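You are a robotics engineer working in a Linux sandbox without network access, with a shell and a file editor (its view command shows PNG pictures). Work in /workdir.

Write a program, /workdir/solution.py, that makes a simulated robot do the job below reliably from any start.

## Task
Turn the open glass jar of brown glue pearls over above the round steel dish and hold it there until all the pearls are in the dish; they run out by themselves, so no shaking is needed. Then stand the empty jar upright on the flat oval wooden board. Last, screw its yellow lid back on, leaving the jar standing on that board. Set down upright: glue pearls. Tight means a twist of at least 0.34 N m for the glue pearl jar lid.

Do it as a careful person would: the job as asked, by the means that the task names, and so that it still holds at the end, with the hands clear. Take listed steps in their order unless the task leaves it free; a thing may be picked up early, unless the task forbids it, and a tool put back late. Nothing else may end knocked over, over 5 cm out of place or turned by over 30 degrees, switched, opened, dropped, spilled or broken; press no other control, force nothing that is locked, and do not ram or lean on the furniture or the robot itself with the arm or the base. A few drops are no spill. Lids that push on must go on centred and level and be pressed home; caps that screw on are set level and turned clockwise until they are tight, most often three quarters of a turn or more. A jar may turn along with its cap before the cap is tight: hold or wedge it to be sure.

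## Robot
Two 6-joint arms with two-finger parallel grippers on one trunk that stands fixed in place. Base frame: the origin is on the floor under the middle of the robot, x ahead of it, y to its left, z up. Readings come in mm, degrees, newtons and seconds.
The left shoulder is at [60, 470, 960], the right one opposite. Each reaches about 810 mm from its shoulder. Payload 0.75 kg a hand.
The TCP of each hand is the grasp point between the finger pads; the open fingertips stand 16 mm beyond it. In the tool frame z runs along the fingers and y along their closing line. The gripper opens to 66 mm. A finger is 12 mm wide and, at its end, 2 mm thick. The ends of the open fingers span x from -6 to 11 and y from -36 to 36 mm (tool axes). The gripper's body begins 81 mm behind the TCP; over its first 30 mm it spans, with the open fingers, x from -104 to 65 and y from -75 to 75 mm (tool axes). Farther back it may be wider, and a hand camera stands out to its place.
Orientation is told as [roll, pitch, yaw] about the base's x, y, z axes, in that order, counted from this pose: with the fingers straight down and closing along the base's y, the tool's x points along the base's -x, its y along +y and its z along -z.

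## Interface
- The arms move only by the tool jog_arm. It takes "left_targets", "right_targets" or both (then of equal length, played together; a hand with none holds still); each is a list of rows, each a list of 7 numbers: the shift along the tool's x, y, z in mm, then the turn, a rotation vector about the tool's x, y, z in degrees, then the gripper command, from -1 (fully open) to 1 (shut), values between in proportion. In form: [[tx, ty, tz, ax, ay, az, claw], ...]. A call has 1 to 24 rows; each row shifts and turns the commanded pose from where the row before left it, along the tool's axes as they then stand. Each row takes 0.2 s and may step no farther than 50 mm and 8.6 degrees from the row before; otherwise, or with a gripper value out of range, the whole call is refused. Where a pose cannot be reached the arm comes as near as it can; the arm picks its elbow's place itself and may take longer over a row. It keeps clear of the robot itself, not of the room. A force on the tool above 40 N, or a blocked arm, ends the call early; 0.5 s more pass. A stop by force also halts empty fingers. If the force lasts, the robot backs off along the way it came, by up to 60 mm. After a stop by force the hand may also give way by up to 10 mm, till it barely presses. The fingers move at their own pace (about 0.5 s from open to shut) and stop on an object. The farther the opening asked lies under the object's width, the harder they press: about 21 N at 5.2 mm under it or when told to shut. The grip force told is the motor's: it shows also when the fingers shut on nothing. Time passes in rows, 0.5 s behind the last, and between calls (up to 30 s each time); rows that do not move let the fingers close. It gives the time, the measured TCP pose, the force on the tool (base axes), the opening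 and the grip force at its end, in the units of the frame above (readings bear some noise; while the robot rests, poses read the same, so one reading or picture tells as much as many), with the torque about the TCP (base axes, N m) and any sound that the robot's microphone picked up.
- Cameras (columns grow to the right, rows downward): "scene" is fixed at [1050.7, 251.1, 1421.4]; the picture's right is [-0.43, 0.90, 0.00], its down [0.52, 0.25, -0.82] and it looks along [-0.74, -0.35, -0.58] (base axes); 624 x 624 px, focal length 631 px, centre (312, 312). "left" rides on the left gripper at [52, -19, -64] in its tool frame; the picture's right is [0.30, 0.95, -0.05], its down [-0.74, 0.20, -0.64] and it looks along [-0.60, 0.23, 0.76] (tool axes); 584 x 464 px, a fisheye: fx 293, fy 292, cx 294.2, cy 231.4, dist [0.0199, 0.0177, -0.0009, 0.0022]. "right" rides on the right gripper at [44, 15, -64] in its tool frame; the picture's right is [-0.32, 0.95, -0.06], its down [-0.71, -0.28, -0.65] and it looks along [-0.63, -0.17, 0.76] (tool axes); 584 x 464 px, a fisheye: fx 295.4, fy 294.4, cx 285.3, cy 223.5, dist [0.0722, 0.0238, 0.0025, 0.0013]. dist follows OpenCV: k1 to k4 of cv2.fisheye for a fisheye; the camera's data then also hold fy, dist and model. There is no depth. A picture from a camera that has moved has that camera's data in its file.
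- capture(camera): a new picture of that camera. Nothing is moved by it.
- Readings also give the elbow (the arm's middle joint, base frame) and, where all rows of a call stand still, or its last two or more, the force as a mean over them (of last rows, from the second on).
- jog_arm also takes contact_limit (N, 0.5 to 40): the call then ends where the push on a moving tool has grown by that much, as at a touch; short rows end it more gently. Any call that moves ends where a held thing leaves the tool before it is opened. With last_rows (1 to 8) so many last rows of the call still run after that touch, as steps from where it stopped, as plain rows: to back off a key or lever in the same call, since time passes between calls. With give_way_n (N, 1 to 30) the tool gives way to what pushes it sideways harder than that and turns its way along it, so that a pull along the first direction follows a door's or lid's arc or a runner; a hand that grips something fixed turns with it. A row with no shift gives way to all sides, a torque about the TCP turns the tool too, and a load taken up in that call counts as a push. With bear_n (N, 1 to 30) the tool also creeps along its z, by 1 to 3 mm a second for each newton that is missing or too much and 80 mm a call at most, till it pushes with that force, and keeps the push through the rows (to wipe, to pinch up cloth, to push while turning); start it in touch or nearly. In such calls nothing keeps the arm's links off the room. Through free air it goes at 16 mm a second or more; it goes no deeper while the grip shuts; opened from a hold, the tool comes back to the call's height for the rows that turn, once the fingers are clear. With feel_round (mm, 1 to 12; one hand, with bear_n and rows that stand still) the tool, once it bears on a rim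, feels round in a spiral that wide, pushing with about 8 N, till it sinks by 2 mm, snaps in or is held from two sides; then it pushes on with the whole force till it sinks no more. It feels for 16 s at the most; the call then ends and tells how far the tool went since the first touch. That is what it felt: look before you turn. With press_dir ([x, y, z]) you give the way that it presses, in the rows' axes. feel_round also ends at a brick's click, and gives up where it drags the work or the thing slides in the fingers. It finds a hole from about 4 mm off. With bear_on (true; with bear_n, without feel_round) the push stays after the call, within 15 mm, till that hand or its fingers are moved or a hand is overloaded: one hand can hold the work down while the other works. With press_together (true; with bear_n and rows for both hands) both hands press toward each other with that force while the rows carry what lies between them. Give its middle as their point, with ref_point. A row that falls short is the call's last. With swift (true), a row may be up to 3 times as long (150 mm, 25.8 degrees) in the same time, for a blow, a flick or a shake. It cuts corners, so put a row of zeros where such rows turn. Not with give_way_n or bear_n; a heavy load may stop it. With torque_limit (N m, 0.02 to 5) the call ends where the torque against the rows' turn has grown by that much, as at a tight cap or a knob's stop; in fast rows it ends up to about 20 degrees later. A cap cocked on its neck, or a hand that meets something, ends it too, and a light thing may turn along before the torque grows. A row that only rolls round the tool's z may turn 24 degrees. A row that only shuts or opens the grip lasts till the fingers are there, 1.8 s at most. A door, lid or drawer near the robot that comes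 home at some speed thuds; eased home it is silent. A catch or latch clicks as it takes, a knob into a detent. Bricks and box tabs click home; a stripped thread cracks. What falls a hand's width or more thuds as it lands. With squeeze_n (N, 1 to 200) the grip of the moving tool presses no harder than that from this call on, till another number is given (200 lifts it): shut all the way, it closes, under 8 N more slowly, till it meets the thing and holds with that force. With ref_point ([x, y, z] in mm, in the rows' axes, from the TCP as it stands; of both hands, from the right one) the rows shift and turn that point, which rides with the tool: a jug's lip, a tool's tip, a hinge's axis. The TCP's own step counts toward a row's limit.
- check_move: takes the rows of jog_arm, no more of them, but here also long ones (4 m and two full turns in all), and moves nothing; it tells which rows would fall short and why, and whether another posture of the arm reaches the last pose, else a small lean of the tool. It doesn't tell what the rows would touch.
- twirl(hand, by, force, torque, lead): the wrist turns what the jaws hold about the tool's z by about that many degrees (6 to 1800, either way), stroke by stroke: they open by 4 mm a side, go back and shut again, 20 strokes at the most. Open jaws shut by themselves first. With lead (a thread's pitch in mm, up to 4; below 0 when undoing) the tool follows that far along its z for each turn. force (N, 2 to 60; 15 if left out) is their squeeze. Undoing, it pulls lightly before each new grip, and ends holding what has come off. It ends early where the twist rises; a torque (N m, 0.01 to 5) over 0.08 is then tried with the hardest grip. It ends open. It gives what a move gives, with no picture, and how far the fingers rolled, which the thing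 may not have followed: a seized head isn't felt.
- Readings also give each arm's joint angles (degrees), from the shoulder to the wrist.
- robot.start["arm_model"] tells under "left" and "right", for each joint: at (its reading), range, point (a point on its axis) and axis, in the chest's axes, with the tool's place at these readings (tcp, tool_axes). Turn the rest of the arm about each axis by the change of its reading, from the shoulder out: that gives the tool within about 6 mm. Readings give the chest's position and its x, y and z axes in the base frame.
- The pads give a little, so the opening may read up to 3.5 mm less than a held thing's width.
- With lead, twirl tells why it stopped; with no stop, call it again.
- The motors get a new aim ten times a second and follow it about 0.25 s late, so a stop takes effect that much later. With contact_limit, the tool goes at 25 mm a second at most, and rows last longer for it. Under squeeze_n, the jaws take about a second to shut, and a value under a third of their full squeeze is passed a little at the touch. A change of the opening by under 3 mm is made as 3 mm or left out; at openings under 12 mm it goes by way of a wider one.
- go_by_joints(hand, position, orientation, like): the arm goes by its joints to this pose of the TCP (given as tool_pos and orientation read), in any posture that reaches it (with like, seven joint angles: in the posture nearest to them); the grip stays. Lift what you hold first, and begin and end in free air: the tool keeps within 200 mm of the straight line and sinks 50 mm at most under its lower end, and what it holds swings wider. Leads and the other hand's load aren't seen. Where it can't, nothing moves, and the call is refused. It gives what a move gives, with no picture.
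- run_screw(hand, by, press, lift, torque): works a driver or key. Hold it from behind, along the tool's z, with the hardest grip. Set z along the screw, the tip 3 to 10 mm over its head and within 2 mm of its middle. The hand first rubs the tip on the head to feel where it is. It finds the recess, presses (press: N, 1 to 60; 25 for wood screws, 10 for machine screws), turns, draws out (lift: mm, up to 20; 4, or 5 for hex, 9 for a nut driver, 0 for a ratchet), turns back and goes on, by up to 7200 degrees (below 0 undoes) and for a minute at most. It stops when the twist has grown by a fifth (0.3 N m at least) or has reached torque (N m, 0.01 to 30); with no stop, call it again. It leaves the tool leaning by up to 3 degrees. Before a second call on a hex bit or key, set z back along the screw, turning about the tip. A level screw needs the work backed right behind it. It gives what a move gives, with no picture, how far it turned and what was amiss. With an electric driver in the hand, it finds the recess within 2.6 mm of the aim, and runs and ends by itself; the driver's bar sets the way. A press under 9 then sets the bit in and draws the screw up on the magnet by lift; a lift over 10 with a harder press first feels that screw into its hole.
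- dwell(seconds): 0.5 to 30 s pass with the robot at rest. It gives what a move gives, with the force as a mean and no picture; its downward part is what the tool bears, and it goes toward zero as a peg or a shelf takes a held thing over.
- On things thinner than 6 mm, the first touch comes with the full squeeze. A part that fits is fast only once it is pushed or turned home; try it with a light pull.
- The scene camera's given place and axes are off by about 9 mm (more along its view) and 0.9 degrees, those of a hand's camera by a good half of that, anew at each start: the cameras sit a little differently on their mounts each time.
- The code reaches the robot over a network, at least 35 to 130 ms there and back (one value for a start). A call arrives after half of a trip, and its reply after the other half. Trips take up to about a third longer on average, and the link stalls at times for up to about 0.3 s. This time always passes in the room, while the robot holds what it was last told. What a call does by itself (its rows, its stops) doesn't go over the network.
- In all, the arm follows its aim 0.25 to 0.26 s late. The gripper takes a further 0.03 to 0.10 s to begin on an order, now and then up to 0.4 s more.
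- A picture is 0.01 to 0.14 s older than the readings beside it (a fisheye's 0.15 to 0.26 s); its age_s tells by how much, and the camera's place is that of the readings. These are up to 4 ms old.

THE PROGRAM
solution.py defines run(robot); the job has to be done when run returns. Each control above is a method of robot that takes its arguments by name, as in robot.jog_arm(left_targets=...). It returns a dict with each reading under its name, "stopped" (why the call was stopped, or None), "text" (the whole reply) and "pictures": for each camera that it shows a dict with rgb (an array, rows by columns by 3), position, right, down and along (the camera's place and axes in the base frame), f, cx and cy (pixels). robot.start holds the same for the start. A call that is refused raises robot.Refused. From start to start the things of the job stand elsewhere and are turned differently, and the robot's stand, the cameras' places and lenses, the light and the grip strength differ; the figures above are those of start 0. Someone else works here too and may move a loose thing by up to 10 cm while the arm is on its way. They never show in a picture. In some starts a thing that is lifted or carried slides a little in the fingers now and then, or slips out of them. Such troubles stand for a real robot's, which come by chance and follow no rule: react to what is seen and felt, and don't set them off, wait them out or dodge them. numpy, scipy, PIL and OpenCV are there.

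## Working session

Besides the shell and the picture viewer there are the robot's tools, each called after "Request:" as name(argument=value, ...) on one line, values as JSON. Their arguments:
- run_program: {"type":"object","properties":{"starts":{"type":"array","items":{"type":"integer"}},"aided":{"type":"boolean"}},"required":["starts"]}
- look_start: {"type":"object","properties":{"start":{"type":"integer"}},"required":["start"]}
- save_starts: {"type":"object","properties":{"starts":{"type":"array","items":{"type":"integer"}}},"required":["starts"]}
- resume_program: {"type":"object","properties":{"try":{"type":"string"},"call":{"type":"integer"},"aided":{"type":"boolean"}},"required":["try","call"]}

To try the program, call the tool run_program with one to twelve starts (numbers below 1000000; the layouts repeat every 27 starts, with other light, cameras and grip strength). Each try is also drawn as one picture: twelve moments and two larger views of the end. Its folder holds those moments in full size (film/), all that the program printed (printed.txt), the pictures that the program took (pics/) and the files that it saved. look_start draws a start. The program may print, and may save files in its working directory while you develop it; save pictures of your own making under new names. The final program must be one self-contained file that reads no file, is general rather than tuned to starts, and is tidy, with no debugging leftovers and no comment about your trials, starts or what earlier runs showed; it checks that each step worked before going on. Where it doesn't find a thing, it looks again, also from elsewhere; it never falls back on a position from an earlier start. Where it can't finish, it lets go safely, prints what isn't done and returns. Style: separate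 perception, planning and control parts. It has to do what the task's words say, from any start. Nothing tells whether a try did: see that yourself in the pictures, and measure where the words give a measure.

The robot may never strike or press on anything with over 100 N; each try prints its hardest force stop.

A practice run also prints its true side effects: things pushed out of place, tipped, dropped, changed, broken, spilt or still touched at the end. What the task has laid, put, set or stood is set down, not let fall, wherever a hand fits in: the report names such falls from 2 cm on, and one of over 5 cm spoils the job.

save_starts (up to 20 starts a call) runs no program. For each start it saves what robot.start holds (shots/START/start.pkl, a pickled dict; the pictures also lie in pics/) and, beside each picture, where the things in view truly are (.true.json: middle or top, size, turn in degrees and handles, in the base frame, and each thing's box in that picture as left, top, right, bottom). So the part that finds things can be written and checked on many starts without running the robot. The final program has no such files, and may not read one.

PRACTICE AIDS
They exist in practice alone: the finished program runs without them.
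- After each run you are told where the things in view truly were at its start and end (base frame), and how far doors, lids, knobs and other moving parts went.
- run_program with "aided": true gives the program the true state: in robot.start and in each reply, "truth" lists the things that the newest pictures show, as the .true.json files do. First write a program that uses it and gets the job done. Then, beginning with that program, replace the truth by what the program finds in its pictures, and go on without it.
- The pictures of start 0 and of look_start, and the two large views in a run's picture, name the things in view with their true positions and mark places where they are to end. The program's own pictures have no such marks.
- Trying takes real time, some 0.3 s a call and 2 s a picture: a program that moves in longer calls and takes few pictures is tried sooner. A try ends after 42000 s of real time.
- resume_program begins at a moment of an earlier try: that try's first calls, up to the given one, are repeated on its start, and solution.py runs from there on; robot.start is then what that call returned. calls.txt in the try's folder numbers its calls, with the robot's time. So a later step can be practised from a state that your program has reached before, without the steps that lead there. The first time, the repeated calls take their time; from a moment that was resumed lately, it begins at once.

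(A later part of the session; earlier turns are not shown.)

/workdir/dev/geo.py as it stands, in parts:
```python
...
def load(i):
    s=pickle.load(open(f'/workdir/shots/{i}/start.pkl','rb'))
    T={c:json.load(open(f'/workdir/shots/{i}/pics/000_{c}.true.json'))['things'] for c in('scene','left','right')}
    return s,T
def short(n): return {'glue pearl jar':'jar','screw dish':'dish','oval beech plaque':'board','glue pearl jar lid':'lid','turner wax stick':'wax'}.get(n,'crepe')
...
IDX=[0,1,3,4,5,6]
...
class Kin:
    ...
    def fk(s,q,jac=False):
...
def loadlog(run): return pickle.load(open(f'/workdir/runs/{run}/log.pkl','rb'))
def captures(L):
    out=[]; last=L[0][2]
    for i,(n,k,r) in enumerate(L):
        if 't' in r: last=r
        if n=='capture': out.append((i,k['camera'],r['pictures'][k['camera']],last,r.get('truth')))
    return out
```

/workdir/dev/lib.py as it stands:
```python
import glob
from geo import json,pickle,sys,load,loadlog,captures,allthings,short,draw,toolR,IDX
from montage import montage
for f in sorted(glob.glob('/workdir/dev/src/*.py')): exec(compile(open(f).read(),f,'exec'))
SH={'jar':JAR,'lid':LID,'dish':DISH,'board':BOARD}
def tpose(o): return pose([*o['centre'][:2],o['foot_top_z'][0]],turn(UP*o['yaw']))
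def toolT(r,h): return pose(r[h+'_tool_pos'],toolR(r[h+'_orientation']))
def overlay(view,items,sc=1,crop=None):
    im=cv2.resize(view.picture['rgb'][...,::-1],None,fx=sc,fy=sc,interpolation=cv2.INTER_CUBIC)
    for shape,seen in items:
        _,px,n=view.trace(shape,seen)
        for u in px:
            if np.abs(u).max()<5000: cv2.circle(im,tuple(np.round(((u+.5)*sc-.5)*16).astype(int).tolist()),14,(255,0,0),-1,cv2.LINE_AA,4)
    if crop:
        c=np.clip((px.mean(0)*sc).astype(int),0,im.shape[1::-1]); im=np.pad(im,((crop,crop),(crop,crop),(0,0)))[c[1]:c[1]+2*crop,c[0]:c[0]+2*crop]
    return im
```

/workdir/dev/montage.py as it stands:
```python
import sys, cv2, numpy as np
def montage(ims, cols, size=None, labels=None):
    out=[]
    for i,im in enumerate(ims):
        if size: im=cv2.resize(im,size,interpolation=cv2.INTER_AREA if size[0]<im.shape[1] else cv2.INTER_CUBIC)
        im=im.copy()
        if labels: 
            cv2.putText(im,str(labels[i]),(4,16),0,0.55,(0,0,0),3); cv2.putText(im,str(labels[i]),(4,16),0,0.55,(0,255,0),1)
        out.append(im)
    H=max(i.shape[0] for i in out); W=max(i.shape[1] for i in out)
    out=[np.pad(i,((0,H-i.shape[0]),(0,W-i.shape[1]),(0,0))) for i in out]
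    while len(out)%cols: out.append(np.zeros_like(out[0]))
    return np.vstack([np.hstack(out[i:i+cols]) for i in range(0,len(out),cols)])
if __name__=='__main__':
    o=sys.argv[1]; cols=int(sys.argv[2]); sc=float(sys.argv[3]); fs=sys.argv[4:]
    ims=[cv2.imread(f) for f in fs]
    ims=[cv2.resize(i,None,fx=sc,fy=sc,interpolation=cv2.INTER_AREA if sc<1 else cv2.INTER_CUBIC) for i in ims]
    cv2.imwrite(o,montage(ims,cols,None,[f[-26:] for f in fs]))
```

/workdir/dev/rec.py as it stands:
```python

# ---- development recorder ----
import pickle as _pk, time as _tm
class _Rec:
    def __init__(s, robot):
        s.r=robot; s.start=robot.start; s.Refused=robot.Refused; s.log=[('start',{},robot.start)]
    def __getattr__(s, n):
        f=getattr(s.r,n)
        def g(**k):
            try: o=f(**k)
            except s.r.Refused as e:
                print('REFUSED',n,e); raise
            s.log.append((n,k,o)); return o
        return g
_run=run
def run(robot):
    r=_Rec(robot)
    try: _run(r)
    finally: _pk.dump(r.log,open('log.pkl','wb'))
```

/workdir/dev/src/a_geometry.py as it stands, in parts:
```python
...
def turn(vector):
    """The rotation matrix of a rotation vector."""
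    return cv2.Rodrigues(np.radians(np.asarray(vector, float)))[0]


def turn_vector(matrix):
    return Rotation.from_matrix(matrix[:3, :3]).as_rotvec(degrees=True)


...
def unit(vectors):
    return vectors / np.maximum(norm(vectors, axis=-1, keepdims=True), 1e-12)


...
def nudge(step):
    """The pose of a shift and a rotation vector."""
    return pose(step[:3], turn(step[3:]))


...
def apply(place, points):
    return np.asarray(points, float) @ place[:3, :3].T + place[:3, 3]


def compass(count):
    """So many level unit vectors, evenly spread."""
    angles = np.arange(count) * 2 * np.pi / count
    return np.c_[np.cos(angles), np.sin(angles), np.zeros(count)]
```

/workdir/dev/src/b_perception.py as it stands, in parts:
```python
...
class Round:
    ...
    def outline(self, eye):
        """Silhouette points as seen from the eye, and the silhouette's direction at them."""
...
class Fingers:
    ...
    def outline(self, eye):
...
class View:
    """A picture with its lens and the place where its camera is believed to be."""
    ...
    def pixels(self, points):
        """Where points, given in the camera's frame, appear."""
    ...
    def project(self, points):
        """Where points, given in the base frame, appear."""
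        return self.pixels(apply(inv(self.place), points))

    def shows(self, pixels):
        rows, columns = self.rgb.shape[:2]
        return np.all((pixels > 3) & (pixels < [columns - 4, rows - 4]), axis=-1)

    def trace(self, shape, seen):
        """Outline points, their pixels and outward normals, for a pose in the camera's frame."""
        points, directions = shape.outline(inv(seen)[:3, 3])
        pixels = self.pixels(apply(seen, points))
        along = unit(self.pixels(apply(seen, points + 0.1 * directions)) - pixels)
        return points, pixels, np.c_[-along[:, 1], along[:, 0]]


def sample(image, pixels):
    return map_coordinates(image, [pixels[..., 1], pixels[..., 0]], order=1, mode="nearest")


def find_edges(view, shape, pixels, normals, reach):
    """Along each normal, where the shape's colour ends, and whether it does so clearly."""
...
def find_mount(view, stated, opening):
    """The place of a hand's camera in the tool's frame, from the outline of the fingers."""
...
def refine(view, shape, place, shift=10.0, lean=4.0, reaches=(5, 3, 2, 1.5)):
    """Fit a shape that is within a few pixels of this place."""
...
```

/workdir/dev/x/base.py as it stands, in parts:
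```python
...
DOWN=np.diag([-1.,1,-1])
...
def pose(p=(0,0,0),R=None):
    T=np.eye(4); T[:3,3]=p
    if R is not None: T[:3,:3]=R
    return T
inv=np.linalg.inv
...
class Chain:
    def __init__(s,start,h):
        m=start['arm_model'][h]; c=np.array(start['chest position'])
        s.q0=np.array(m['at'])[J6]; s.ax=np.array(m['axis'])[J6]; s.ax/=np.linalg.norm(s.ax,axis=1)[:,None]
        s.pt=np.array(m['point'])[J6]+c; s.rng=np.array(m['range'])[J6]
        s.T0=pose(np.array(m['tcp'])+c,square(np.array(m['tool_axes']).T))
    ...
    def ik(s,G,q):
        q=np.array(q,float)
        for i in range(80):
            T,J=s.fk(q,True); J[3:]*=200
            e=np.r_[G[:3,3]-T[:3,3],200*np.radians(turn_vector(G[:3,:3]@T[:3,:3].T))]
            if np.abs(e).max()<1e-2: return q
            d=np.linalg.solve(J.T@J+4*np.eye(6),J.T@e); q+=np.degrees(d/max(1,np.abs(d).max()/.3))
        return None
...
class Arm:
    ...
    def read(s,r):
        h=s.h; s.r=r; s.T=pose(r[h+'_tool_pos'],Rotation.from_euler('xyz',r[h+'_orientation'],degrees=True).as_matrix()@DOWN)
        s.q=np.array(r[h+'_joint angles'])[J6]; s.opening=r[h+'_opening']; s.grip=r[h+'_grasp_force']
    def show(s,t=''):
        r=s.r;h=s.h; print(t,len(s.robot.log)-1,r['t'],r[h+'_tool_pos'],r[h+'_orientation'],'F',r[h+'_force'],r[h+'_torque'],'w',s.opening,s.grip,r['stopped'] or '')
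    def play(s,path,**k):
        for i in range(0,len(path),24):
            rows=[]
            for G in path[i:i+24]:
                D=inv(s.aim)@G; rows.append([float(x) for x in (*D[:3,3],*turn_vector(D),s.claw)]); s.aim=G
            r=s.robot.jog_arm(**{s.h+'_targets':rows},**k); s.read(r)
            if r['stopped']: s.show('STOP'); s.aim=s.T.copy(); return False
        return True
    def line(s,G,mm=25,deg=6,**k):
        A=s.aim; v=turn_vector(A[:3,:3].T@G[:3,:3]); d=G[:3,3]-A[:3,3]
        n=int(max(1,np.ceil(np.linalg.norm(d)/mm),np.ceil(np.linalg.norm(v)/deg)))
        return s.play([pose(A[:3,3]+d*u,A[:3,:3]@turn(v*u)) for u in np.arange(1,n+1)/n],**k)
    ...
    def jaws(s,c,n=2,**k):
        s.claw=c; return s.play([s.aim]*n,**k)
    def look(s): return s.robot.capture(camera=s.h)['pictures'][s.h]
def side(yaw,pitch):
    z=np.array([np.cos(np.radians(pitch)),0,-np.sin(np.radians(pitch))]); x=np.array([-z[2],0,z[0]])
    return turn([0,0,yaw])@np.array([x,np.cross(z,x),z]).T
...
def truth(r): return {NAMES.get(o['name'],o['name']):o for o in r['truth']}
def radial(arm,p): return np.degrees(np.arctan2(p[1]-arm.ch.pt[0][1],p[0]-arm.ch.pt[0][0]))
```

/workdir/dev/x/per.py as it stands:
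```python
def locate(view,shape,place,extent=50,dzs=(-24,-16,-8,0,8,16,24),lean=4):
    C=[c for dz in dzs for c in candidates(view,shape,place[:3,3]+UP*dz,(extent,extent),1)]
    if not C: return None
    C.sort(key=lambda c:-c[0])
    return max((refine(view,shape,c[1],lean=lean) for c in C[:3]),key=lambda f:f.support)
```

View /workdir/tmp/m.jpg

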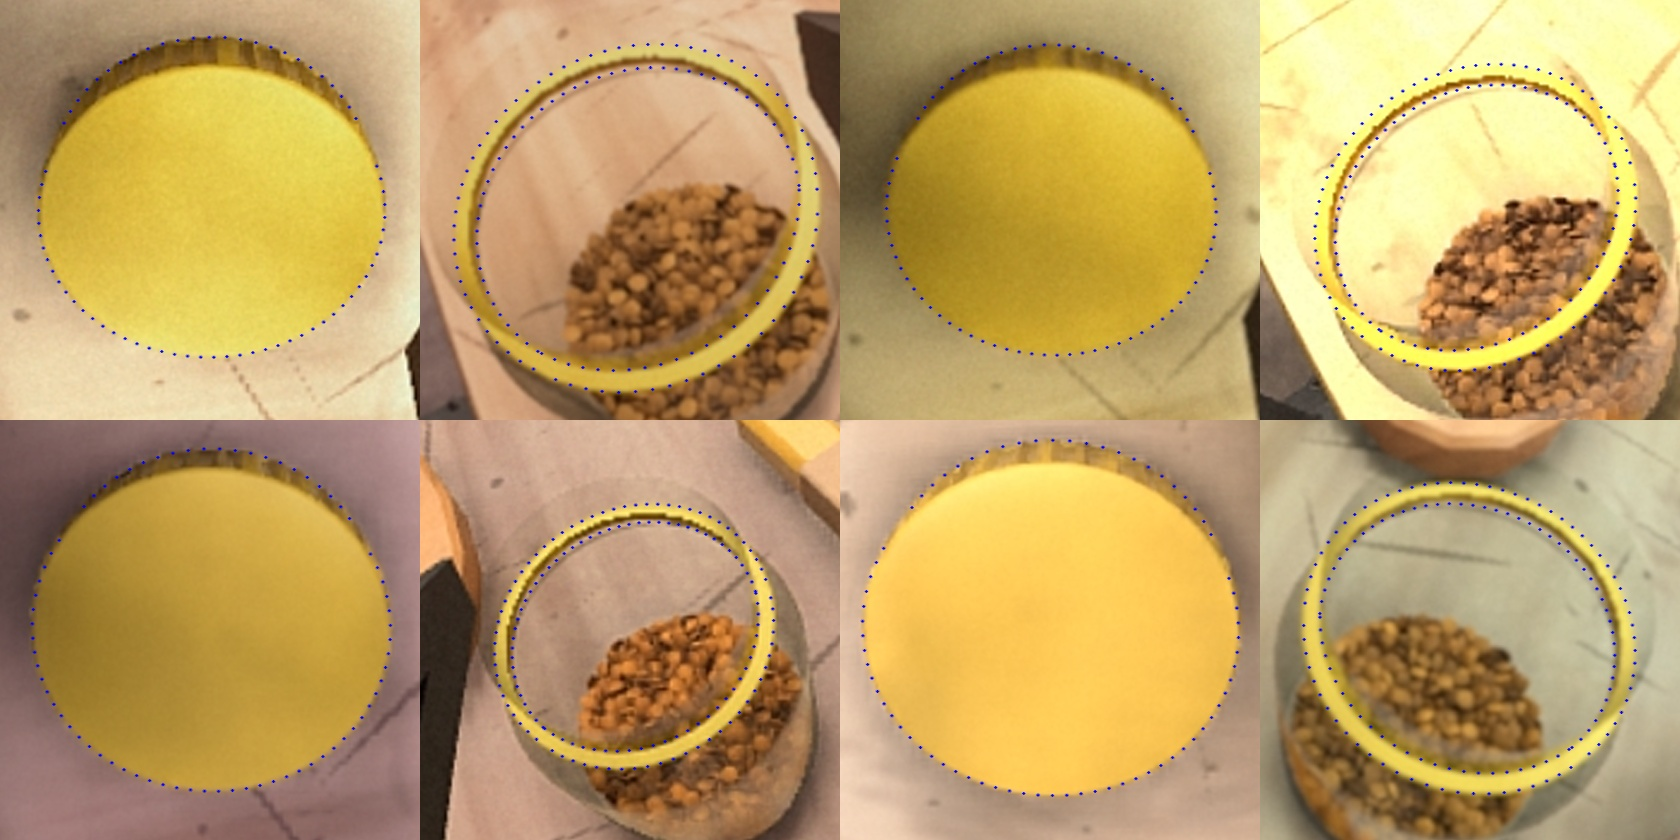

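```bash
cd /workdir/dev; cat > sfm.py <<'E'
from lib import *
from geo import Kin
from scipy.optimize import least_squares
exec(open('/workdir/dev/x/per.py').read())
def rays(p,uv):
    x=(uv[:,0]-p['cx'])/p['f']; y=(uv[:,1]-p['cy'])/p.get('fy',p['f'])
    if p.get('model')!='fisheye': return unit(np.c_[x,y,np.ones(len(x))])
    r=np.hypot(x,y)+1e-12; th=r.copy()
    for _ in range(20): th=r/np.polyval([*p['dist'][::-1],1],th**2)
    return np.c_[x/r*np.sin(th),y/r*np.sin(th),np.cos(th)]
def solve(run,maxcall=10**9):
    L=loadlog(run); s=L[0][2]; A={}
    for n,k,r in L[::-1]: A.update({short(o['name']):o for o in r.get('truth',[])})
    zt=A['board']['foot_top_z'][0]; V=[]; M={}
    for (i,h,p,r,_) in [(0,'scene',s['pictures']['scene'],s,0)]+[c for c in captures(L) if c[1]!='scene' and c[0]<maxcall]+[(0,h,s['pictures'][h],s,0) for h in('left','right')]:
        v=View(p); v.h=h; v.i=i; v.r=r
        if h!='scene':
            v.T=toolT(r,h)
            if h not in M: M[h]=find_mount(v,inv(v.T)@v.place,r[h+'_opening'])[0]
            v.M=M[h]; v.place=v.T@v.M
        v.read=v.place.copy(); V.append(v)
    sift=cv2.SIFT_create(3000,contrastThreshold=0.02)
    xs,ys=np.arange(150,800,.8),np.arange(-500,550,.8); G=np.stack([*np.meshgrid(xs,ys),np.full((len(ys),len(xs)),zt)],-1)
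    for v in V:
        px=v.project(G); g=sample(v.log_rgb.mean(2),px); ok=v.shows(px)&(g>np.log(130))
        hp=cv2.GaussianBlur(g,(0,0),1)-cv2.GaussianBlur(g,(0,0),10); im=np.clip(128+hp*900,0,255).astype(np.uint8)
        for n,o in A.items():
            c=np.array(list(itertools.product([-.5,.5],repeat=3)))*o['size']; X=c@turn(UP*o['yaw']).T+o['centre']; e=v.place[:3,3]
            X=e+(X-e)*((zt-e[2])/np.minimum(X[:,2:]-e[2],-5)); m=ok.astype(np.uint8); cv2.fillConvexPoly(m,cv2.convexHull(((X[:,:2]-[150,-500])/.8).astype(np.int32)),0); ok=m>0
        kp,v.des=sift.detectAndCompute(im,cv2.erode(ok.astype(np.uint8),np.ones((11,11))))
        v.xy=np.array([k.pt for k in kp]).reshape(-1,2)*.8+[150,-500]; v.uv=v.project(np.c_[v.xy,np.full(len(kp),zt)]); v.ray=rays(v.picture,v.uv)
    bf=cv2.BFMatcher(); P=[]
    for a,b in itertools.combinations(range(len(V)),2):
        if V[a].des is None or V[b].des is None or len(V[b].des)<5: continue
        m=np.array([(x.queryIdx,x.trainIdx) for x,y in bf.knnMatch(V[a].des,V[b].des,k=2) if x.distance<.8*y.distance and norm(V[a].xy[x.queryIdx]-V[b].xy[x.trainIdx])<90])
        if len(m)<14: continue
        H,inl=cv2.findHomography(V[a].xy[m[:,0]],V[b].xy[m[:,1]],cv2.RANSAC,1.5)
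        if H is not None and inl.sum()>=12: P.append((a,b,m[inl[:,0]>0]))
    obs=[]
    for k,v in enumerate(V):
        for n in('lid','board','dish','jar'):
            tp=tpose(A[n]); c=apply(tp,UP*SH[n].high[2])
            if not v.shows(v.project(c)): continue
            f=locate(v,SH[n],tp,dzs=(-10,0,10))
            if f and f.support>.88: obs.append((k,n,c,v.pixels(apply(f.seen,UP*SH[n].high[2]))))
    def res(x):
        T=[v.read@nudge(x[6*k:6*k+6]) for k,v in enumerate(V)]; Ti=[inv(t) for t in T]; out=[]
        for a,b,m in P:
            d=V[b].ray[m[:,1]]@T[b][:3,:3].T; X=T[b][:3,3]+d*((zt-T[b][2,3])/d[:,2:]); out.append((V[a].pixels(apply(Ti[a],X))-V[a].uv[m[:,0]]).ravel()*min(1,norm(X.mean(0)-T[a][:3,3])/V[a].picture['f']/(norm(X.mean(0)-T[b][:3,3])/V[b].picture['f'])))
        for k,n,c,uv in obs: out.append(V[k].pixels(apply(Ti[k],c+UP*x[-1]*(n=='jar')))-uv)
        out.append(x[:-1]/np.tile([100,100,100,30,30,30],len(V)))
        return np.concatenate(out)
    x=least_squares(res,np.zeros(6*len(V)+1),max_nfev=8).x
    o=least_squares(res,x,loss='cauchy',f_scale=.7,max_nfev=15); x=o.x
    print(run,'pairs',len(P),'res',np.median(abs(o.fun)),'ring dz',x[-1])
    out=[]
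    for k,v in enumerate(V):
        n=sum(len(m) for a,b,m in P if k in(a,b)); T=v.read@nudge(x[6*k:6*k+6])
        out.append(dict(h=v.h,i=v.i,n=n,cam=T,pic=v.picture,r={a:b for a,b in v.r.items() if a!='pictures'},M=getattr(v,'M',None)))
    pickle.dump((A,s,out),open(f'/workdir/tmp/sfm_{run}.pkl','wb'))
if __name__=='__main__':
    for run in sys.argv[1:]: solve(run)
E
export OMP_NUM_THREADS=1 OPENBLAS_NUM_THREADS=1; (python3 sfm.py 005_start0 005_start1 & python3 sfm.py 005_start2 005_start7; wait)
cat > t9.py <<'E'
from lib import *
from geo import Kin
for run in sys.argv[1:]:
    A,s,V=pickle.load(open(f'/workdir/tmp/sfm_{run}.pkl','rb'))
    for h in('left','right'):
        K=Kin(s,h); rows=[];ys=[]; print(run,h)
        for v in V:
            if v['h']!=h or v['n']<40: continue
            T=toolT(v['r'],h); W=v['cam']@inv(v['M']); q=np.array(v['r'][h+'_joint angles'])[IDX]
            e=np.r_[W[:3,3]-T[:3,3],turn_vector(W[:3,:3]@T[:3,:3].T)]; J=K.fk(q,True)[2]; J[:3]*=np.pi/180
            print(v['i'],v['n'],q.round().astype(int),e.round(1),'dq',np.linalg.solve(J,e).round(1))
E
python3 t9.py 005_start0 005_start1 005_start2
```

```text
005_start2 pairs 162 res 0.21715745090698435 ring dz -0.7600097302204708
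005_start7 pairs 150 res 0.20530376721948043 ring dz -0.06803577056834179
005_start0 pairs 153 res 0.20783657344916612 ring dz -0.6157107576554471
005_start1 pairs 139 res 0.25947284207273086 ring dz 0.7722281976233802
005_start0 left
6 1207 [28 17 82  0 82  0] [-1.3 -4.7  0.2 -3.2 -1.5  1.6] dq [-0.3 -1.7  2.5  2.1 -3.6  1. ]
9 914 [28 30 76  0 74  0] [-0.9 -4.   0.3 -3.1 -1.5  2. ] dq [-0.4 -1.8  2.9  2.1 -4.   1. ]
15 362 [28 40 68  0 72  0] [-0.9 -3.9  0.4 -3.1 -1.6  2. ] dq [-0.3 -2.   3.5  2.1 -4.5  1. ]
17 665 [ 24  34  55   0  94 -65] [-1.  -3.6  0.9 -3.2 -1.8  1.3] dq [-0.5 -2.7  4.4  2.3 -4.7  0.8]
19 1033 [33 33 55  1 94 64] [-2.  -4.4  0.3 -3.1 -1.1  1.2] dq [-0.3 -2.3  3.8  2.  -4.1  1. ]
21 1023 [33 33 55  1 94 64] [-2.  -4.4  0.4 -3.1 -1.1  1.3] dq [-0.3 -2.3  3.8  2.  -4.2  1. ]
0 981 [ 60  17  62   0 102  60] [-5.4 -7.2  1.  -3.1  0.6  0.9] dq [ 0.2 -1.1  1.4  2.1 -2.7  1.4]
005_start0 right
25 1364 [40 13 76  0 92 40] [-0.4  3.9 -1.8 -0.7 -2.  -1.6] dq [ 1.3 -0.4  0.8 -1.8 -1.6  2.8]
27 1371 [40 13 76  0 92 40] [-0.3  3.6 -1.9 -0.8 -2.  -1.7] dq [ 1.3 -0.4  0.9 -1.8 -1.6  2.9]
30 2239 [ 33   8 102  69  45  91] [-3.5  1.7 -6.2 -1.3  0.3 -1. ] dq [ 1.  -0.3  0.9 -1.3 -1.9  1.6]
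36 2141 [ 35  15 108  85  39  71] [-4.4  1.1 -6.4 -1.4  0.6 -0.7] dq [ 0.9 -0.2  0.7 -0.9 -1.8  1.4]
42 1541 [ 36  21 110  95  38  59] [-5.3  1.1 -6.9 -1.6  0.9 -0.6] dq [ 1.  -0.1  0.6 -0.9 -1.7  1.7]
45 2309 [ 35  18 101  76  39  85] [-4.3  1.2 -6.4 -1.3  0.4 -0.9] dq [ 0.9 -0.2  0.9 -1.  -1.8  1.5]
47 1991 [38 16 97 64 42 99] [-3.2  1.5 -5.7 -1.2  0.2 -1.2] dq [ 1.  -0.3  0.9 -1.3 -2.   1.8]
49 1704 [ 35   8 112  70  41  82] [-3.1  1.4 -5.8 -1.3  0.3 -0.9] dq [ 1.  -0.1  0.6 -1.2 -1.8  1.8]
51 2285 [34 17 92 66 50 92] [-3.5  1.3 -6.5 -1.4  0.3 -1.2] dq [ 0.9 -0.4  1.1 -1.3 -2.   1.7]
53 1997 [34 18 96 80 45 87] [-4.3  1.8 -7.  -1.5  0.5 -0.7] dq [ 0.9 -0.3  0.9 -1.2 -1.7  1.4]
0 1071 [ 60  18  56   0 107  60] [-0.6  5.  -2.8 -0.2 -2.1 -2. ] dq [ 1.3  0.   0.5 -2.  -1.4  2.7]
005_start1 left
4 956 [ 31  -4 110   0  74   0] [-0.6  1.   1.5 -1.2 -0.2  1.3] dq [-0.7 -0.7  0.6  1.  -0.6  0.3]
10 653 [ 31  11 108   0  61   0] [ 0.1  0.9  1.2 -1.  -0.3  1.8] dq [-0.5 -0.6  0.6  0.9 -0.8  0.9]
16 268 [ 31  20 104   0  56   0] [ 0.2  0.3  0.8 -1.2 -0.2  1.9] dq [-0.5 -0.5  0.7  1.1 -1.   0.7]
18 695 [ 24   9  93   1  80 -66] [ 0.1  0.8  0.2 -1.1 -0.1  2. ] dq [-0.6 -0.4  0.5  1.  -0.6  1.1]
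20 849 [37  8 93  0 80 66] [-0.7  1.1  2.  -1.  -0.2  1.1] dq [-0.4 -0.8  0.7  0.7 -0.6  0.6]
22 815 [37  8 93  0 80 66] [-1.3  0.6  1.8 -0.9 -0.2  1.5] dq [-0.3 -0.8  0.7  0.6 -0.7  1.1]
0 992 [ 60  18  62   0 101  60] [-1.5  1.6  3.2 -1.1  0.2  1.3] dq [-0.3 -1.1  1.   0.8 -0.8  1.1]
005_start1 right
26 524 [40 11 77  0 92 40] [-1.6  2.9  1.3  2.5  1.1 -3.7] dq [-0.8 -0.5  0.4  2.6 -0.8  3. ]
28 688 [40 11 77  0 92 40] [-1.   2.8  1.9  2.5  1.1 -3.8] dq [-0.9 -0.4  0.1  2.6 -0.6  3. ]
31 815 [ 20 -16 130  72  52  82] [ 6.1 -3.5  6.1  2.4  2.7 -3.7] dq [-1.  -0.5  0.3  2.3 -0.6  2.8]
34 1196 [ 24  -6 137  90  45  58] [ 7.3 -5.7  3.5  1.9  3.  -4.6] dq [-1.  -0.7  0.8  2.7 -0.8  2.7]
40 1000 [ 25   3 140 101  46  43] [ 7.9 -6.3  1.9  1.4  3.1 -4.8] dq [-1.  -0.4  0.7  2.7 -0.6  2.6]
43 1294 [ 35 -11 133  85  30  74] [ 6.4 -6.1  1.5  2.3  3.4 -4.5] dq [-1.  -0.5  0.9  3.2 -0.8  2.3]
45 1092 [ 31 -19 135  66  36  94] [ 5.7 -2.7  4.5  2.6  3.  -4.4] dq [-0.8 -0.5  0.4  2.6 -0.9  3. ]
47 1257 [ 26  -7 127  72  47  77] [ 6.1 -4.   4.9  2.   3.  -4.5] dq [-0.9 -0.7  0.8  2.5 -1.   3. ]
49 980 [ 22  -6 137  94  47  47] [ 7.4 -4.7  4.7  1.7  3.2 -4. ] dq [-0.8 -0.6  0.2  1.7 -0.8  3.7]
51 959 [ 22 -10 136  80  50  74] [ 7.1 -4.5  4.3  1.9  2.9 -4.6] dq [-1.1 -0.7  0.7  2.6 -0.8  2.7]
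0 621 [ 60  12  62   0 107  60] [ 5.2 18.9 17.6 -0.9  3.4 -3.8] dq [ -0.5   7.5 -14.1   2.6   9.1   4. ]
005_start2 left
3 1165 [36 11 93  0 76  0] [-0.3  1.7  0.6 -0.7  1.8  1.8] dq [-1.   0.4 -0.7  1.7  1.3  0.4]
6 741 [36 24 88  0 68  0] [-0.   2.1  1.6 -0.8  1.6  2. ] dq [-0.9  0.1 -0.6  1.7  1.2  0.5]
9 334 [36 34 81  0 65  0] [-0.1  1.8  2.  -0.8  1.5  2.1] dq [-0.8  0.1 -0.5  1.7  1.2  0.6]
11 1151 [ 31  25  71   0  86 -65] [-0.3  1.2 -1.2 -0.8  1.6  2.2] dq [-0.8  0.5 -0.6  1.6  1.   1.3]
13 1578 [41 24 70  0 86 64] [ 0.4  3.4  1.3 -0.8  1.5  0.6] dq [-1.  -0.  -0.2  1.5  0.8 -0.5]
15 1478 [41 24 70  0 86 65] [ 0.   2.3  1.4 -0.7  1.6  1.6] dq [-0.9  0.2 -0.5  1.6  1.1  0.6]
0 1615 [ 61  24  54   0 103  61] [ 0.9  4.8  2.1 -0.3  1.8  1.2] dq [-1.1 -0.4  0.2  1.8  0.7  0.5]
005_start2 right
19 1357 [40 11 77  0 92 40] [-5.2  0.4  5.2  5.1  2.1  1.3] dq [-2.  -1.9  1.7  5.2 -1.5 -3.1]
21 1339 [40 11 77  0 92 40] [-3.6  2.6  4.1  5.1  2.1  1.2] dq [-1.9 -1.4  1.2  5.2 -1.5 -3. ]
24 1502 [ 26   4 109  72  44  86] [10.4 -9.9 12.6  3.6 -1.3 -2.2] dq [-2.1 -0.9  1.   5.5  0.  -4.3]
30 1482 [ 28  12 114  88  40  66] [ 13.9 -12.    9.6   2.8  -0.6  -3.8] dq [-2.  -0.9  1.1  5.3 -0.2 -3.2]
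36 1405 [ 29  19 116  99  40  53] [ 15.2 -12.4   8.6   2.3  -0.7  -4.1] dq [-1.9 -0.8  1.   5.2 -0.1 -3.2]
39 1562 [ 22  12 116  91  53  69] [ 16.4 -11.    8.9   2.7  -1.5  -4.4] dq [-1.8 -0.6  1.   5.2 -0.8 -3.6]
41 1684 [ 22  10 114  82  52  78] [ 14.4 -10.9  12.3   3.4  -1.3  -3.8] dq [-2.2 -0.9  1.   5.3 -0.2 -3.4]
43 1342 [ 31  10 109  87  36  74] [ 13.  -15.9   9.    2.9  -0.1  -3.3] dq [-2.5 -1.   1.5  5.4  0.4 -3.5]
45 1466 [ 26  14 109  85  41  74] [ 13.  -10.5  12.6   3.   -1.1  -3.6] dq [-1.7 -1.1  1.1  5.6 -0.6 -3.5]
47 1485 [ 26   8 111  70  37  86] [12.2 -9.1  8.5  3.8 -0.4 -3. ] dq [-2.2 -0.3  0.9  6.8 -0.1 -4.5]
0 1231 [39  2 85  0 94 39] [-3.8  3.3  3.8  5.1  2.   1.4] dq [-2.1 -1.3  0.8  5.2 -1.2 -3.2]
```

```bash
cd /workdir/dev; cat > t10.py <<'E'
from lib import *
exec(open('x/per.py').read())
for n in('jar','lid','dish','board'):
  sh=SH[n]; rows=[]
  for run in sys.argv[1:]:
    A,s,V=pickle.load(open(f'/workdir/tmp/sfm_{run}.pkl','rb')); tp=tpose(A[n]); D=[]
    for d in V:
        if d['h']=='scene' or d['n']<200 or d['i']==0: continue
        v=View(d['pic'],d['cam']); dist=norm(v.place[:3,3]-tp[:3,3])
        if dist>(420 if n in('dish','board') else 310): continue
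        f=refine(v,sh,tp,lean=1e-3,reaches=(3,2))
        if f.support<.8: continue
        # keep true range, take lateral position from the fit
        seen=f.seen.copy(); c=apply(seen,UP*sh.high[2]); seen[:3,3]+=unit(c)*(norm(apply(inv(v.place)@tp,UP*sh.high[2]))-norm(c))
        P,px,nr=v.trace(sh,seen); e,ok=find_edges(v,sh,px,nr,3); eye=inv(seen)[:3,3]; _,dirs=sh.outline(eye)
        N=unit(np.cross(dirs,eye-P)); k=np.sum((v.pixels(apply(seen,P+.1*N))-px)*nr,1)/.1
        off=np.sum((e-px)*nr,1)/k; N=N*np.sign(k)[:,None]; off*=np.sign(k); rad=np.tile(compass(72),(len(P)//72,1))
        rows+=list(np.c_[np.degrees(np.arctan2(N[:,2],np.sum(N*rad,1))),off][ok])
  rows=np.array(rows); print(n,len(rows))
  print(' '.join(f"{a}:{np.median(rows[m,1]):.2f}({np.subtract(*np.percentile(rows[m,1],[75,25])):.1f})" for a in range(-180,180,10) if (m:=abs(rows[:,0]-a)<5).sum()>15))
E
python3 t10.py 005_start0 005_start1 005_start2 005_start7
```

```text
jar 3452
-180:0.21(0.4) -170:0.01(0.4) -160:0.26(0.5) -150:0.26(0.4) -140:-0.26(0.1) -20:-0.16(0.2) -10:-0.00(0.3) 0:0.21(0.3) 10:0.15(0.4) 20:-0.20(0.5) 30:-0.30(0.2) 40:-0.46(0.2) 160:0.85(1.3) 170:1.42(1.0)
lid 1728
-20:0.03(0.2) -10:0.05(0.3) 0:-0.01(0.6) 10:0.00(0.2) 20:-0.01(0.2) 30:0.05(0.2) 40:0.03(0.1)
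dish 287
-20:0.51(1.3) -10:0.30(1.7) 0:0.69(1.2) 10:0.17(0.7) 20:0.72(0.6) 30:0.23(0.9)
board 1266
-40:-1.34(0.9) -30:-1.59(0.8) -20:-1.26(0.6) -10:-0.88(0.7) 0:-0.66(0.7) 10:-0.59(0.7) 20:-0.77(0.7) 30:-1.14(0.6) 40:-1.06(0.5) 50:-0.86(0.5) 60:-0.70(0.5)
```

```bash
cd /workdir/dev; cat > x/e2.py <<'E'
def run(robot):
    A=Arm(robot,'left'); G=pose([420,150,950],turn([0,0,-40])@DOWN); A.line(G)
    def lag(): return A.ch.ik(A.aim,A.q)-A.ch.ik(A.T,A.q)
    print('after move',lag())
    for i in range(3): A.play([A.aim]); print(lag())
    for name,d in (('all',np.array([.06,.15,-.1,.1,.1,.1])),):
        q=A.ch.ik(A.aim,A.q); qc0=q.copy()
        for sgn,n in((1,10),(-1,22),(1,22)):
            for i in range(n):
                q=q+sgn*d; A.play([A.ch.fk(q)]); print(q-qc0,A.ch.ik(A.T,A.q)-qc0)
    print('vertical')
    for dz in [-2]*8:
        G=pose([0,0,dz])@A.aim; A.play([G]); print(G[:3,3],A.T[:3,3],lag())
E
cat x/base.py x/e2.py rec.py > ../solution.py
```

```text
(no output)
```

Request:
run_program(starts=[1], aided=true)

```text
start 1: the program ran to its end; ended at 55 s after 66 calls; force stops 0; side effects: none; picture: runs/006_start1/film.png
truly, at the start (base frame, mm): glue pearl jar middle [336.0, -169.0, 847.0], turned 7.0 degrees; screw dish middle [458.0, -232.0, 816.0], turned 113.0 degrees; oval beech plaque middle [453.0, 75.0, 809.0], turned 111.0 degrees; glue pearl jar lid middle [418.0, 257.0, 805.0], turned -52.0 degrees; turner wax stick middle [566.0, -13.0, 808.0], turned 142.0 degrees
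truly, at the end (base frame, mm): glue pearl jar middle [336.0, -169.0, 847.0], turned 7.0 degrees; screw dish middle [458.0, -232.0, 816.0], turned 113.0 degrees; oval beech plaque middle [453.0, 75.0, 809.0], turned 111.0 degrees; glue pearl jar lid middle [418.0, 257.0, 805.0], turned -52.0 degrees; turner wax stick middle [566.0, -13.0, 808.0], turned 142.0 degrees; crepe rubber cleaning stick middle [625.0, 268.0, 815.0], turned 96.0 degrees
1. ] [-0.74 -0.09  1.06 -0.41 -1.07 -1.06]
[-0.66 -1.65  1.1  -1.1  -1.1  -1.1 ] [-0.91 -0.13  1.06 -0.41 -1.03 -1.33]
[-0.72 -1.8   1.2  -1.2  -1.2  -1.2 ] [-0.89 -0.2   1.12 -0.61 -1.12 -1.27]
[-0.66 -1.65  1.1  -1.1  -1.1  -1.1 ] [-0.89 -0.2   1.12 -0.61 -1.12 -1.27]
[-0.6 -1.5  1.  -1.  -1.  -1. ] [-0.84 -0.2   1.13 -0.61 -1.12 -1.12]
[-0.54 -1.35  0.9  -0.9  -0.9  -0.9 ] [-0.82 -0.21  1.14 -0.61 -1.12 -1.1 ]
[-0.48 -1.2   0.8  -0.8  -0.8  -0.8 ] [-0.82 -0.21  1.14 -0.61 -1.12 -1.1 ]
[-0.42 -1.05  0.7  -0.7  -0.7  -0.7 ] [-0.7  -0.19  1.06 -0.61 -0.76 -0.98]
[-0.36 -0.9   0.6  -0.6  -0.6  -0.6 ] [-0.67 -0.21  0.95 -0.3  -0.63 -0.91]
[-0.3  -0.75  0.5  -0.5  -0.5  -0.5 ] [-0.67 -0.16  0.75 -0.3  -0.49 -0.92]
[-0.24 -0.6   0.4  -0.4  -0.4  -0.4 ] [-0.54 -0.16  0.72 -0.3  -0.46 -0.78]
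[-0.18 -0.45  0.3  -0.3  -0.3  -0.3 ] [-0.5  -0.16  0.73 -0.3  -0.46 -0.75]
[-0.12 -0.3   0.2  -0.2  -0.2  -0.2 ] [-0.46 -0.18  0.24 -0.   -0.16 -0.76]
[-0.06 -0.15  0.1  -0.1  -0.1  -0.1 ] [-0.34 -0.13  0.19 -0.   -0.16 -0.64]
[ 0.  0.  0. -0.  0.  0.] [-0.25 -0.13 -0.2   0.1   0.12 -0.06]
[ 0.06  0.15 -0.1   0.1   0.1   0.1 ] [-0.04 -0.24 -0.08  0.1   0.11  0.14]
[ 0.12  0.3  -0.2   0.2   0.2   0.2 ] [ 0.04 -0.23 -0.09  0.1   0.12  0.22]
[ 0.18  0.45 -0.3   0.3   0.3   0.3 ] [ 0.06 -0.13 -0.21  0.71  0.22  0.14]
[ 0.24  0.6  -0.4   0.4   0.4   0.4 ] [ 0.03  0.04 -0.26  0.72  0.4   0.11]
[ 0.3   0.75 -0.5   0.5   0.5   0.5 ] [ 0.07  0.05 -0.22  0.72  0.34  0.15]
[ 0.36  0.9  -0.6   0.6   0.6   0.6 ] [ 0.16  0.05 -0.17  0.72  0.5   0.24]
[ 0.42  1.05 -0.7   0.7   0.7   0.7 ] [ 0.28  0.14 -0.15  0.73  0.48  0.35]
[ 0.48  1.2  -0.8   0.8   0.8   0.8 ] [ 0.34  0.51 -0.49  1.06  0.94  0.67]
[ 0.54  1.35 -0.9   0.9   0.9   0.9 ] [ 0.34  0.51 -0.49  1.06  0.94  0.67]
[ 0.6  1.5 -1.   1.   1.   1. ] [ 0.29  0.7  -0.55  1.16  0.9   0.6 ]
vertical
[414.75 143.31 940.56] [415.3 145.4 946.2] [ 0.29  0.91 -0.39 -0.15  0.13  0.38]
[414.75 143.31 938.56] [415.9 144.5 944.4] [ 0.26  0.7  -0.01 -0.15 -0.04  0.34]
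[414.75 143.31 936.56] [416.5 143.5 943.9] [ 0.21  0.82  0.08 -0.14  0.14  0.3 ]
[414.75 143.31 934.56] [416.6 143.5 942.2] [ 0.22  0.83  0.13 -0.14  0.09  0.31]
[414.75 143.31 932.56] [416.3 143.5 939.7] [ 0.2   0.86 -0.02 -0.14  0.21  0.28]
[414.75 143.31 930.56] [415.9 143.9 937.6] [ 0.2   0.9  -0.11 -0.14  0.16  0.29]
[414.75 143.31 928.56] [415.6 144.  935.7] [ 0.19  0.97 -0.21 -0.14  0.18  0.28]
[414.75 143.31 926.56] [415.6 143.3 933.7] [ 0.12  0.95 -0.18 -0.14  0.27  0.22]
```

```bash
cd /workdir; head -58 runs/006_start1/printed.txt
```

```text
after move [ 0.11  0.55  0.19 -0.48  0.08 -0.  ]
[ 0.16  0.47  0.22 -0.48  0.12  0.05]
[ 0.16  0.47  0.22 -0.48  0.12  0.05]
[ 0.16  0.47  0.22 -0.48  0.12  0.05]
[ 0.06  0.15 -0.1   0.1   0.1   0.1 ] [-0.16 -0.47 -0.22  0.48 -0.12 -0.05]
[ 0.12  0.3  -0.2   0.2   0.2   0.2 ] [-0.15 -0.15 -0.16  0.5   0.2  -0.03]
[ 0.18  0.45 -0.3   0.3   0.3   0.3 ] [-0.03 -0.1  -0.22  0.5   0.21  0.09]
[ 0.24  0.6  -0.4   0.4   0.4   0.4 ] [ 0.01 -0.11 -0.21  0.5   0.2   0.12]
[ 0.3   0.75 -0.5   0.5   0.5   0.5 ] [ 0.07 -0.04 -0.15  0.51  0.17  0.18]
[ 0.36  0.9  -0.6   0.6   0.6   0.6 ] [ 0.12  0.08 -0.15  0.92  0.24  0.26]
[ 0.42  1.05 -0.7   0.7   0.7   0.7 ] [ 0.17  0.08 -0.13  0.92  0.22  0.21]
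[ 0.48  1.2  -0.8   0.8   0.8   0.8 ] [ 0.24  0.2  -0.2   0.93  0.26  0.78]
[ 0.54  1.35 -0.9   0.9   0.9   0.9 ] [ 0.32  0.19 -0.17  0.93  0.24  0.86]
[ 0.6  1.5 -1.   1.   1.   1. ] [ 0.35  0.76 -0.47  1.28  0.96  0.84]
[ 0.54  1.35 -0.9   0.9   0.9   0.9 ] [ 0.35  0.76 -0.55  1.28  1.03  0.85]
[ 0.48  1.2  -0.8   0.8   0.8   0.8 ] [ 0.35  0.84 -0.66  1.16  0.67  0.86]
[ 0.42  1.05 -0.7   0.7   0.7   0.7 ] [ 0.35  0.84 -0.66  1.16  0.67  0.86]
[ 0.36  0.9  -0.6   0.6   0.6   0.6 ] [ 0.31  0.84 -0.66  1.05  0.69  0.44]
[ 0.3   0.75 -0.5   0.5   0.5   0.5 ] [ 0.31  0.79 -0.62  1.05  0.7   0.33]
[ 0.24  0.6  -0.4   0.4   0.4   0.4 ] [ 0.28  0.83 -0.69  0.94  0.73  0.23]
[ 0.18  0.45 -0.3   0.3   0.3   0.3 ] [ 0.16  0.83 -0.68  0.94  0.73  0.1 ]
[ 0.12  0.3  -0.2   0.2   0.2   0.2 ] [ 0.07  0.78 -0.59  0.53  0.49  0.09]
[ 0.06  0.15 -0.1   0.1   0.1   0.1 ] [ 0.07  0.79 -0.61  0.53  0.5   0.08]
[ 0.  0.  0. -0.  0.  0.] [-0.08  0.76 -0.28  0.52  0.1  -0.17]
[-0.06 -0.15  0.1  -0.1  -0.1  -0.1 ] [-0.12  0.78 -0.31  0.52  0.11 -0.22]
[-0.12 -0.3   0.2  -0.2  -0.2  -0.2 ] [-0.14  0.81 -0.35  0.12  0.14 -0.16]
[-0.18 -0.45  0.3  -0.3  -0.3  -0.3 ] [-0.15  0.8  -0.33  0.12  0.13 -0.17]
[-0.24 -0.6   0.4  -0.4  -0.4  -0.4 ] [-0.24  0.81 -0.33  0.12  0.12 -0.16]
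[-0.3  -0.75  0.5  -0.5  -0.5  -0.5 ] [-0.26  0.81 -0.13 -0.09 -0.17 -0.64]
[-0.36 -0.9   0.6  -0.6  -0.6  -0.6 ] [-0.4   0.77 -0.13 -0.09 -0.14 -0.78]
[-0.42 -1.05  0.7  -0.7  -0.7  -0.7 ] [-0.39  0.67 -0.07 -0.3  -0.2  -0.84]
[-0.48 -1.2   0.8  -0.8  -0.8  -0.8 ] [-0.45  0.39  0.2  -0.3  -0.19 -0.79]
[-0.54 -1.35  0.9  -0.9  -0.9  -0.9 ] [-0.65 -0.08  1.07 -0.41 -1.08 -0.97]
[-0.6 -1.5  1.  -1.  -1.  -1. ] [-0.74 -0.09  1.06 -0.41 -1.07 -1.06]
[-0.66 -1.65  1.1  -1.1  -1.1  -1.1 ] [-0.91 -0.13  1.06 -0.41 -1.03 -1.33]
[-0.72 -1.8   1.2  -1.2  -1.2  -1.2 ] [-0.89 -0.2   1.12 -0.61 -1.12 -1.27]
[-0.66 -1.65  1.1  -1.1  -1.1  -1.1 ] [-0.89 -0.2   1.12 -0.61 -1.12 -1.27]
[-0.6 -1.5  1.  -1.  -1.  -1. ] [-0.84 -0.2   1.13 -0.61 -1.12 -1.12]
[-0.54 -1.35  0.9  -0.9  -0.9  -0.9 ] [-0.82 -0.21  1.14 -0.61 -1.12 -1.1 ]
[-0.48 -1.2   0.8  -0.8  -0.8  -0.8 ] [-0.82 -0.21  1.14 -0.61 -1.12 -1.1 ]
[-0.42 -1.05  0.7  -0.7  -0.7  -0.7 ] [-0.7  -0.19  1.06 -0.61 -0.76 -0.98]
[-0.36 -0.9   0.6  -0.6  -0.6  -0.6 ] [-0.67 -0.21  0.95 -0.3  -0.63 -0.91]
[-0.3  -0.75  0.5  -0.5  -0.5  -0.5 ] [-0.67 -0.16  0.75 -0.3  -0.49 -0.92]
[-0.24 -0.6   0.4  -0.4  -0.4  -0.4 ] [-0.54 -0.16  0.72 -0.3  -0.46 -0.78]
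[-0.18 -0.45  0.3  -0.3  -0.3  -0.3 ] [-0.5  -0.16  0.73 -0.3  -0.46 -0.75]
[-0.12 -0.3   0.2  -0.2  -0.2  -0.2 ] [-0.46 -0.18  0.24 -0.   -0.16 -0.76]
[-0.06 -0.15  0.1  -0.1  -0.1  -0.1 ] [-0.34 -0.13  0.19 -0.   -0.16 -0.64]
[ 0.  0.  0. -0.  0.  0.] [-0.25 -0.13 -0.2   0.1   0.12 -0.06]
[ 0.06  0.15 -0.1   0.1   0.1   0.1 ] [-0.04 -0.24 -0.08  0.1   0.11  0.14]
[ 0.12  0.3  -0.2   0.2   0.2   0.2 ] [ 0.04 -0.23 -0.09  0.1   0.12  0.22]
[ 0.18  0.45 -0.3   0.3   0.3   0.3 ] [ 0.06 -0.13 -0.21  0.71  0.22  0.14]
[ 0.24  0.6  -0.4   0.4   0.4   0.4 ] [ 0.03  0.04 -0.26  0.72  0.4   0.11]
[ 0.3   0.75 -0.5   0.5   0.5   0.5 ] [ 0.07  0.05 -0.22  0.72  0.34  0.15]
[ 0.36  0.9  -0.6   0.6   0.6   0.6 ] [ 0.16  0.05 -0.17  0.72  0.5   0.24]
[ 0.42  1.05 -0.7   0.7   0.7   0.7 ] [ 0.28  0.14 -0.15  0.73  0.48  0.35]
[ 0.48  1.2  -0.8   0.8   0.8   0.8 ] [ 0.34  0.51 -0.49  1.06  0.94  0.67]
[ 0.54  1.35 -0.9   0.9   0.9   0.9 ] [ 0.34  0.51 -0.49  1.06  0.94  0.67]
[ 0.6  1.5 -1.   1.   1.   1. ] [ 0.29  0.7  -0.55  1.16  0.9   0.6 ]
```

```bash
cd /workdir/dev; cat > x/base2.py <<'E'
OFF={1:dict(right=[-1,-.55,.6,2.6,-.7,2.8],left=[-.5,-.6,.6,.95,-.75,.8])}
HALF=np.array([.12,.8,.35,.3,.2,.2])
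class Arm2(Arm):
    def __init__(s,robot,h,start,model):
        s.robot=robot; s.h=h; s.ch=Chain(model,h); s.off=np.array(OFF[start][h]); s.read(robot.start); s.aim=s.T.copy(); s.claw=-1 if s.grip<3 else 1; s.pl=np.zeros(6)
    def read(s,r):
        Arm.read(s,r); s.q=s.ch.ik(s.T,s.q); s.W=s.ch.fk(s.q+s.off)
    def followq(s,Q,**k):
        q=s.q; c=s.ch.ik(s.aim,q); P=[]; last=s.aim
        for qn in Q:
            d=qn-s.off-q; pl=np.clip(s.pl+d/.08,-1,1); c=c+d+HALF*(pl-s.pl); s.pl=pl; q=q+d; G=s.ch.fk(c)
            v=turn_vector(inv(last)@G); n=int(np.ceil(max(np.linalg.norm(v)/8,1)))
            P+=[pose(last[:3,3]+(G[:3,3]-last[:3,3])*u,last[:3,:3]@turn(v*u)) for u in np.arange(1,n+1)/n]; last=G
        return s.play(P,**k)
    def follow(s,path,**k):
        Q=[s.q+s.off]
        for G in path: Q.append(s.ch.ik(G,Q[-1]))
        return s.followq(Q[1:],**k)
    def to(s,G,mm=20,deg=6,**k):
        A=s.W; v=turn_vector(A[:3,:3].T@G[:3,:3]); d=G[:3,3]-A[:3,3]
        n=int(max(1,np.ceil(np.linalg.norm(d)/mm),np.ceil(np.linalg.norm(v)/deg)))
        return s.follow([pose(A[:3,3]+d*u,A[:3,:3]@turn(v*u)) for u in np.arange(1,n+1)/n],**k)
    def swing(s,G):
        q=s.ch.solve(G); q0=s.q+s.off; n=int(np.abs(q-q0).max()/4)+2
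        return s.followq([q0+(q-q0)*u for u in np.arange(1,n+1)/n])
    def exact(s,G,tol=1,n=8,**k):
        s.to(G,**k)
        for i in range(n):
            if np.linalg.norm(G[:3,3]-s.W[:3,3])<tol: break
            s.to(G)
        print('exact',i,s.W[:3,3]-G[:3,3],turn_vector(s.W[:3,:3]@G[:3,:3].T))
def tell(r,*names):
    T=truth(r); print('   truth',[(n,T[n]['centre'],T[n]['yaw'],T[n]['tilt'],{k:v for k,v in T[n].items() if k not in('name','centre','size','yaw','tilt','box')}) for n in names if n in T])
E
python3 - <<'E'
import pickle
s=pickle.load(open('/workdir/shots/1/start.pkl','rb'))
open('/workdir/dev/x/model1.py','w').write('MODEL='+repr({k:s[k] for k in('arm_model','chest position')})+'\n')
E
cat > x/e3.py <<'E'
def run(robot):
    T=truth(robot.start); jar=np.array(T['jar']['centre']); dish=np.array(T['dish']['centre']); zt=T['jar']['foot_top_z'][0]
    J,L=Arm2(robot,'right',1,MODEL),Arm2(robot,'left',1,MODEL)
    L.to(pose([350,330,1050],DOWN))
    yaw=radial(J,jar)+30; th=26
    R=side(yaw,th); G=pose(np.r_[jar[:2],zt+94],R)@pose([-3,0,-6]); jarT=pose(np.r_[jar[:2],zt]); H=inv(G)@jarT
    fw=turn([0,0,yaw])[:,0]
    J.swing(pose([0,0,100]-fw*30)@G); J.exact(pose(-fw*30)@G); J.exact(G,mm=6); J.look(); J.show()
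    J.jaws(1,3); J.show(); J.look(); tell(robot.capture(camera='scene'),'jar')
    J.to(pose([0,0,55])@G,mm=8); J.show(); J.look(); tell(J.r,'jar')
    yaw=radial(J,dish)+35
    def at(rho):
        R=side(yaw,np.interp(rho,[0,100,180],[th,th,8]))@turn([0,0,-rho]); m=(H@pose([0,0,98]))[:3,3]; n=R@H[:3,2]; tau=np.degrees(np.arccos(np.clip(n[2],-1,1)))
        h=np.interp(tau,[0,20,45,60,90,120,150],[116,120,100,82,56,52,50])
        return pose(np.r_[dish[:2]-10*n[:2],zt+36+h]-R@m,R),tau
    J.to(at(0)[0],mm=15); J.show(); print(J.q)
    last=0
    for rho in(60,80,100,120,140,160,180):
        J.follow([at(r)[0] for r in range(last+4,rho+1,4)]); last=rho; J.read(robot.dwell(seconds=1.5)); J.show(f'rho {rho} tau {at(rho)[1]:.0f}'); J.look(); tell(robot.capture(camera='scene'),'jar')
    J.read(robot.dwell(seconds=5)); J.look(); tell(robot.capture(camera='scene'),'jar','dish'); print(J.q)
    J.follow([at(r)[0] for r in range(174,-1,-6)]); J.show(); J.look(); tell(robot.capture(camera='scene'),'jar')
    print({k for n,_,r in robot.log for k in r if not k.startswith(('left','right'))})
E
cat x/base.py x/base2.py x/model1.py x/e3.py rec.py > ../solution.py
```

```text
(no output)
```

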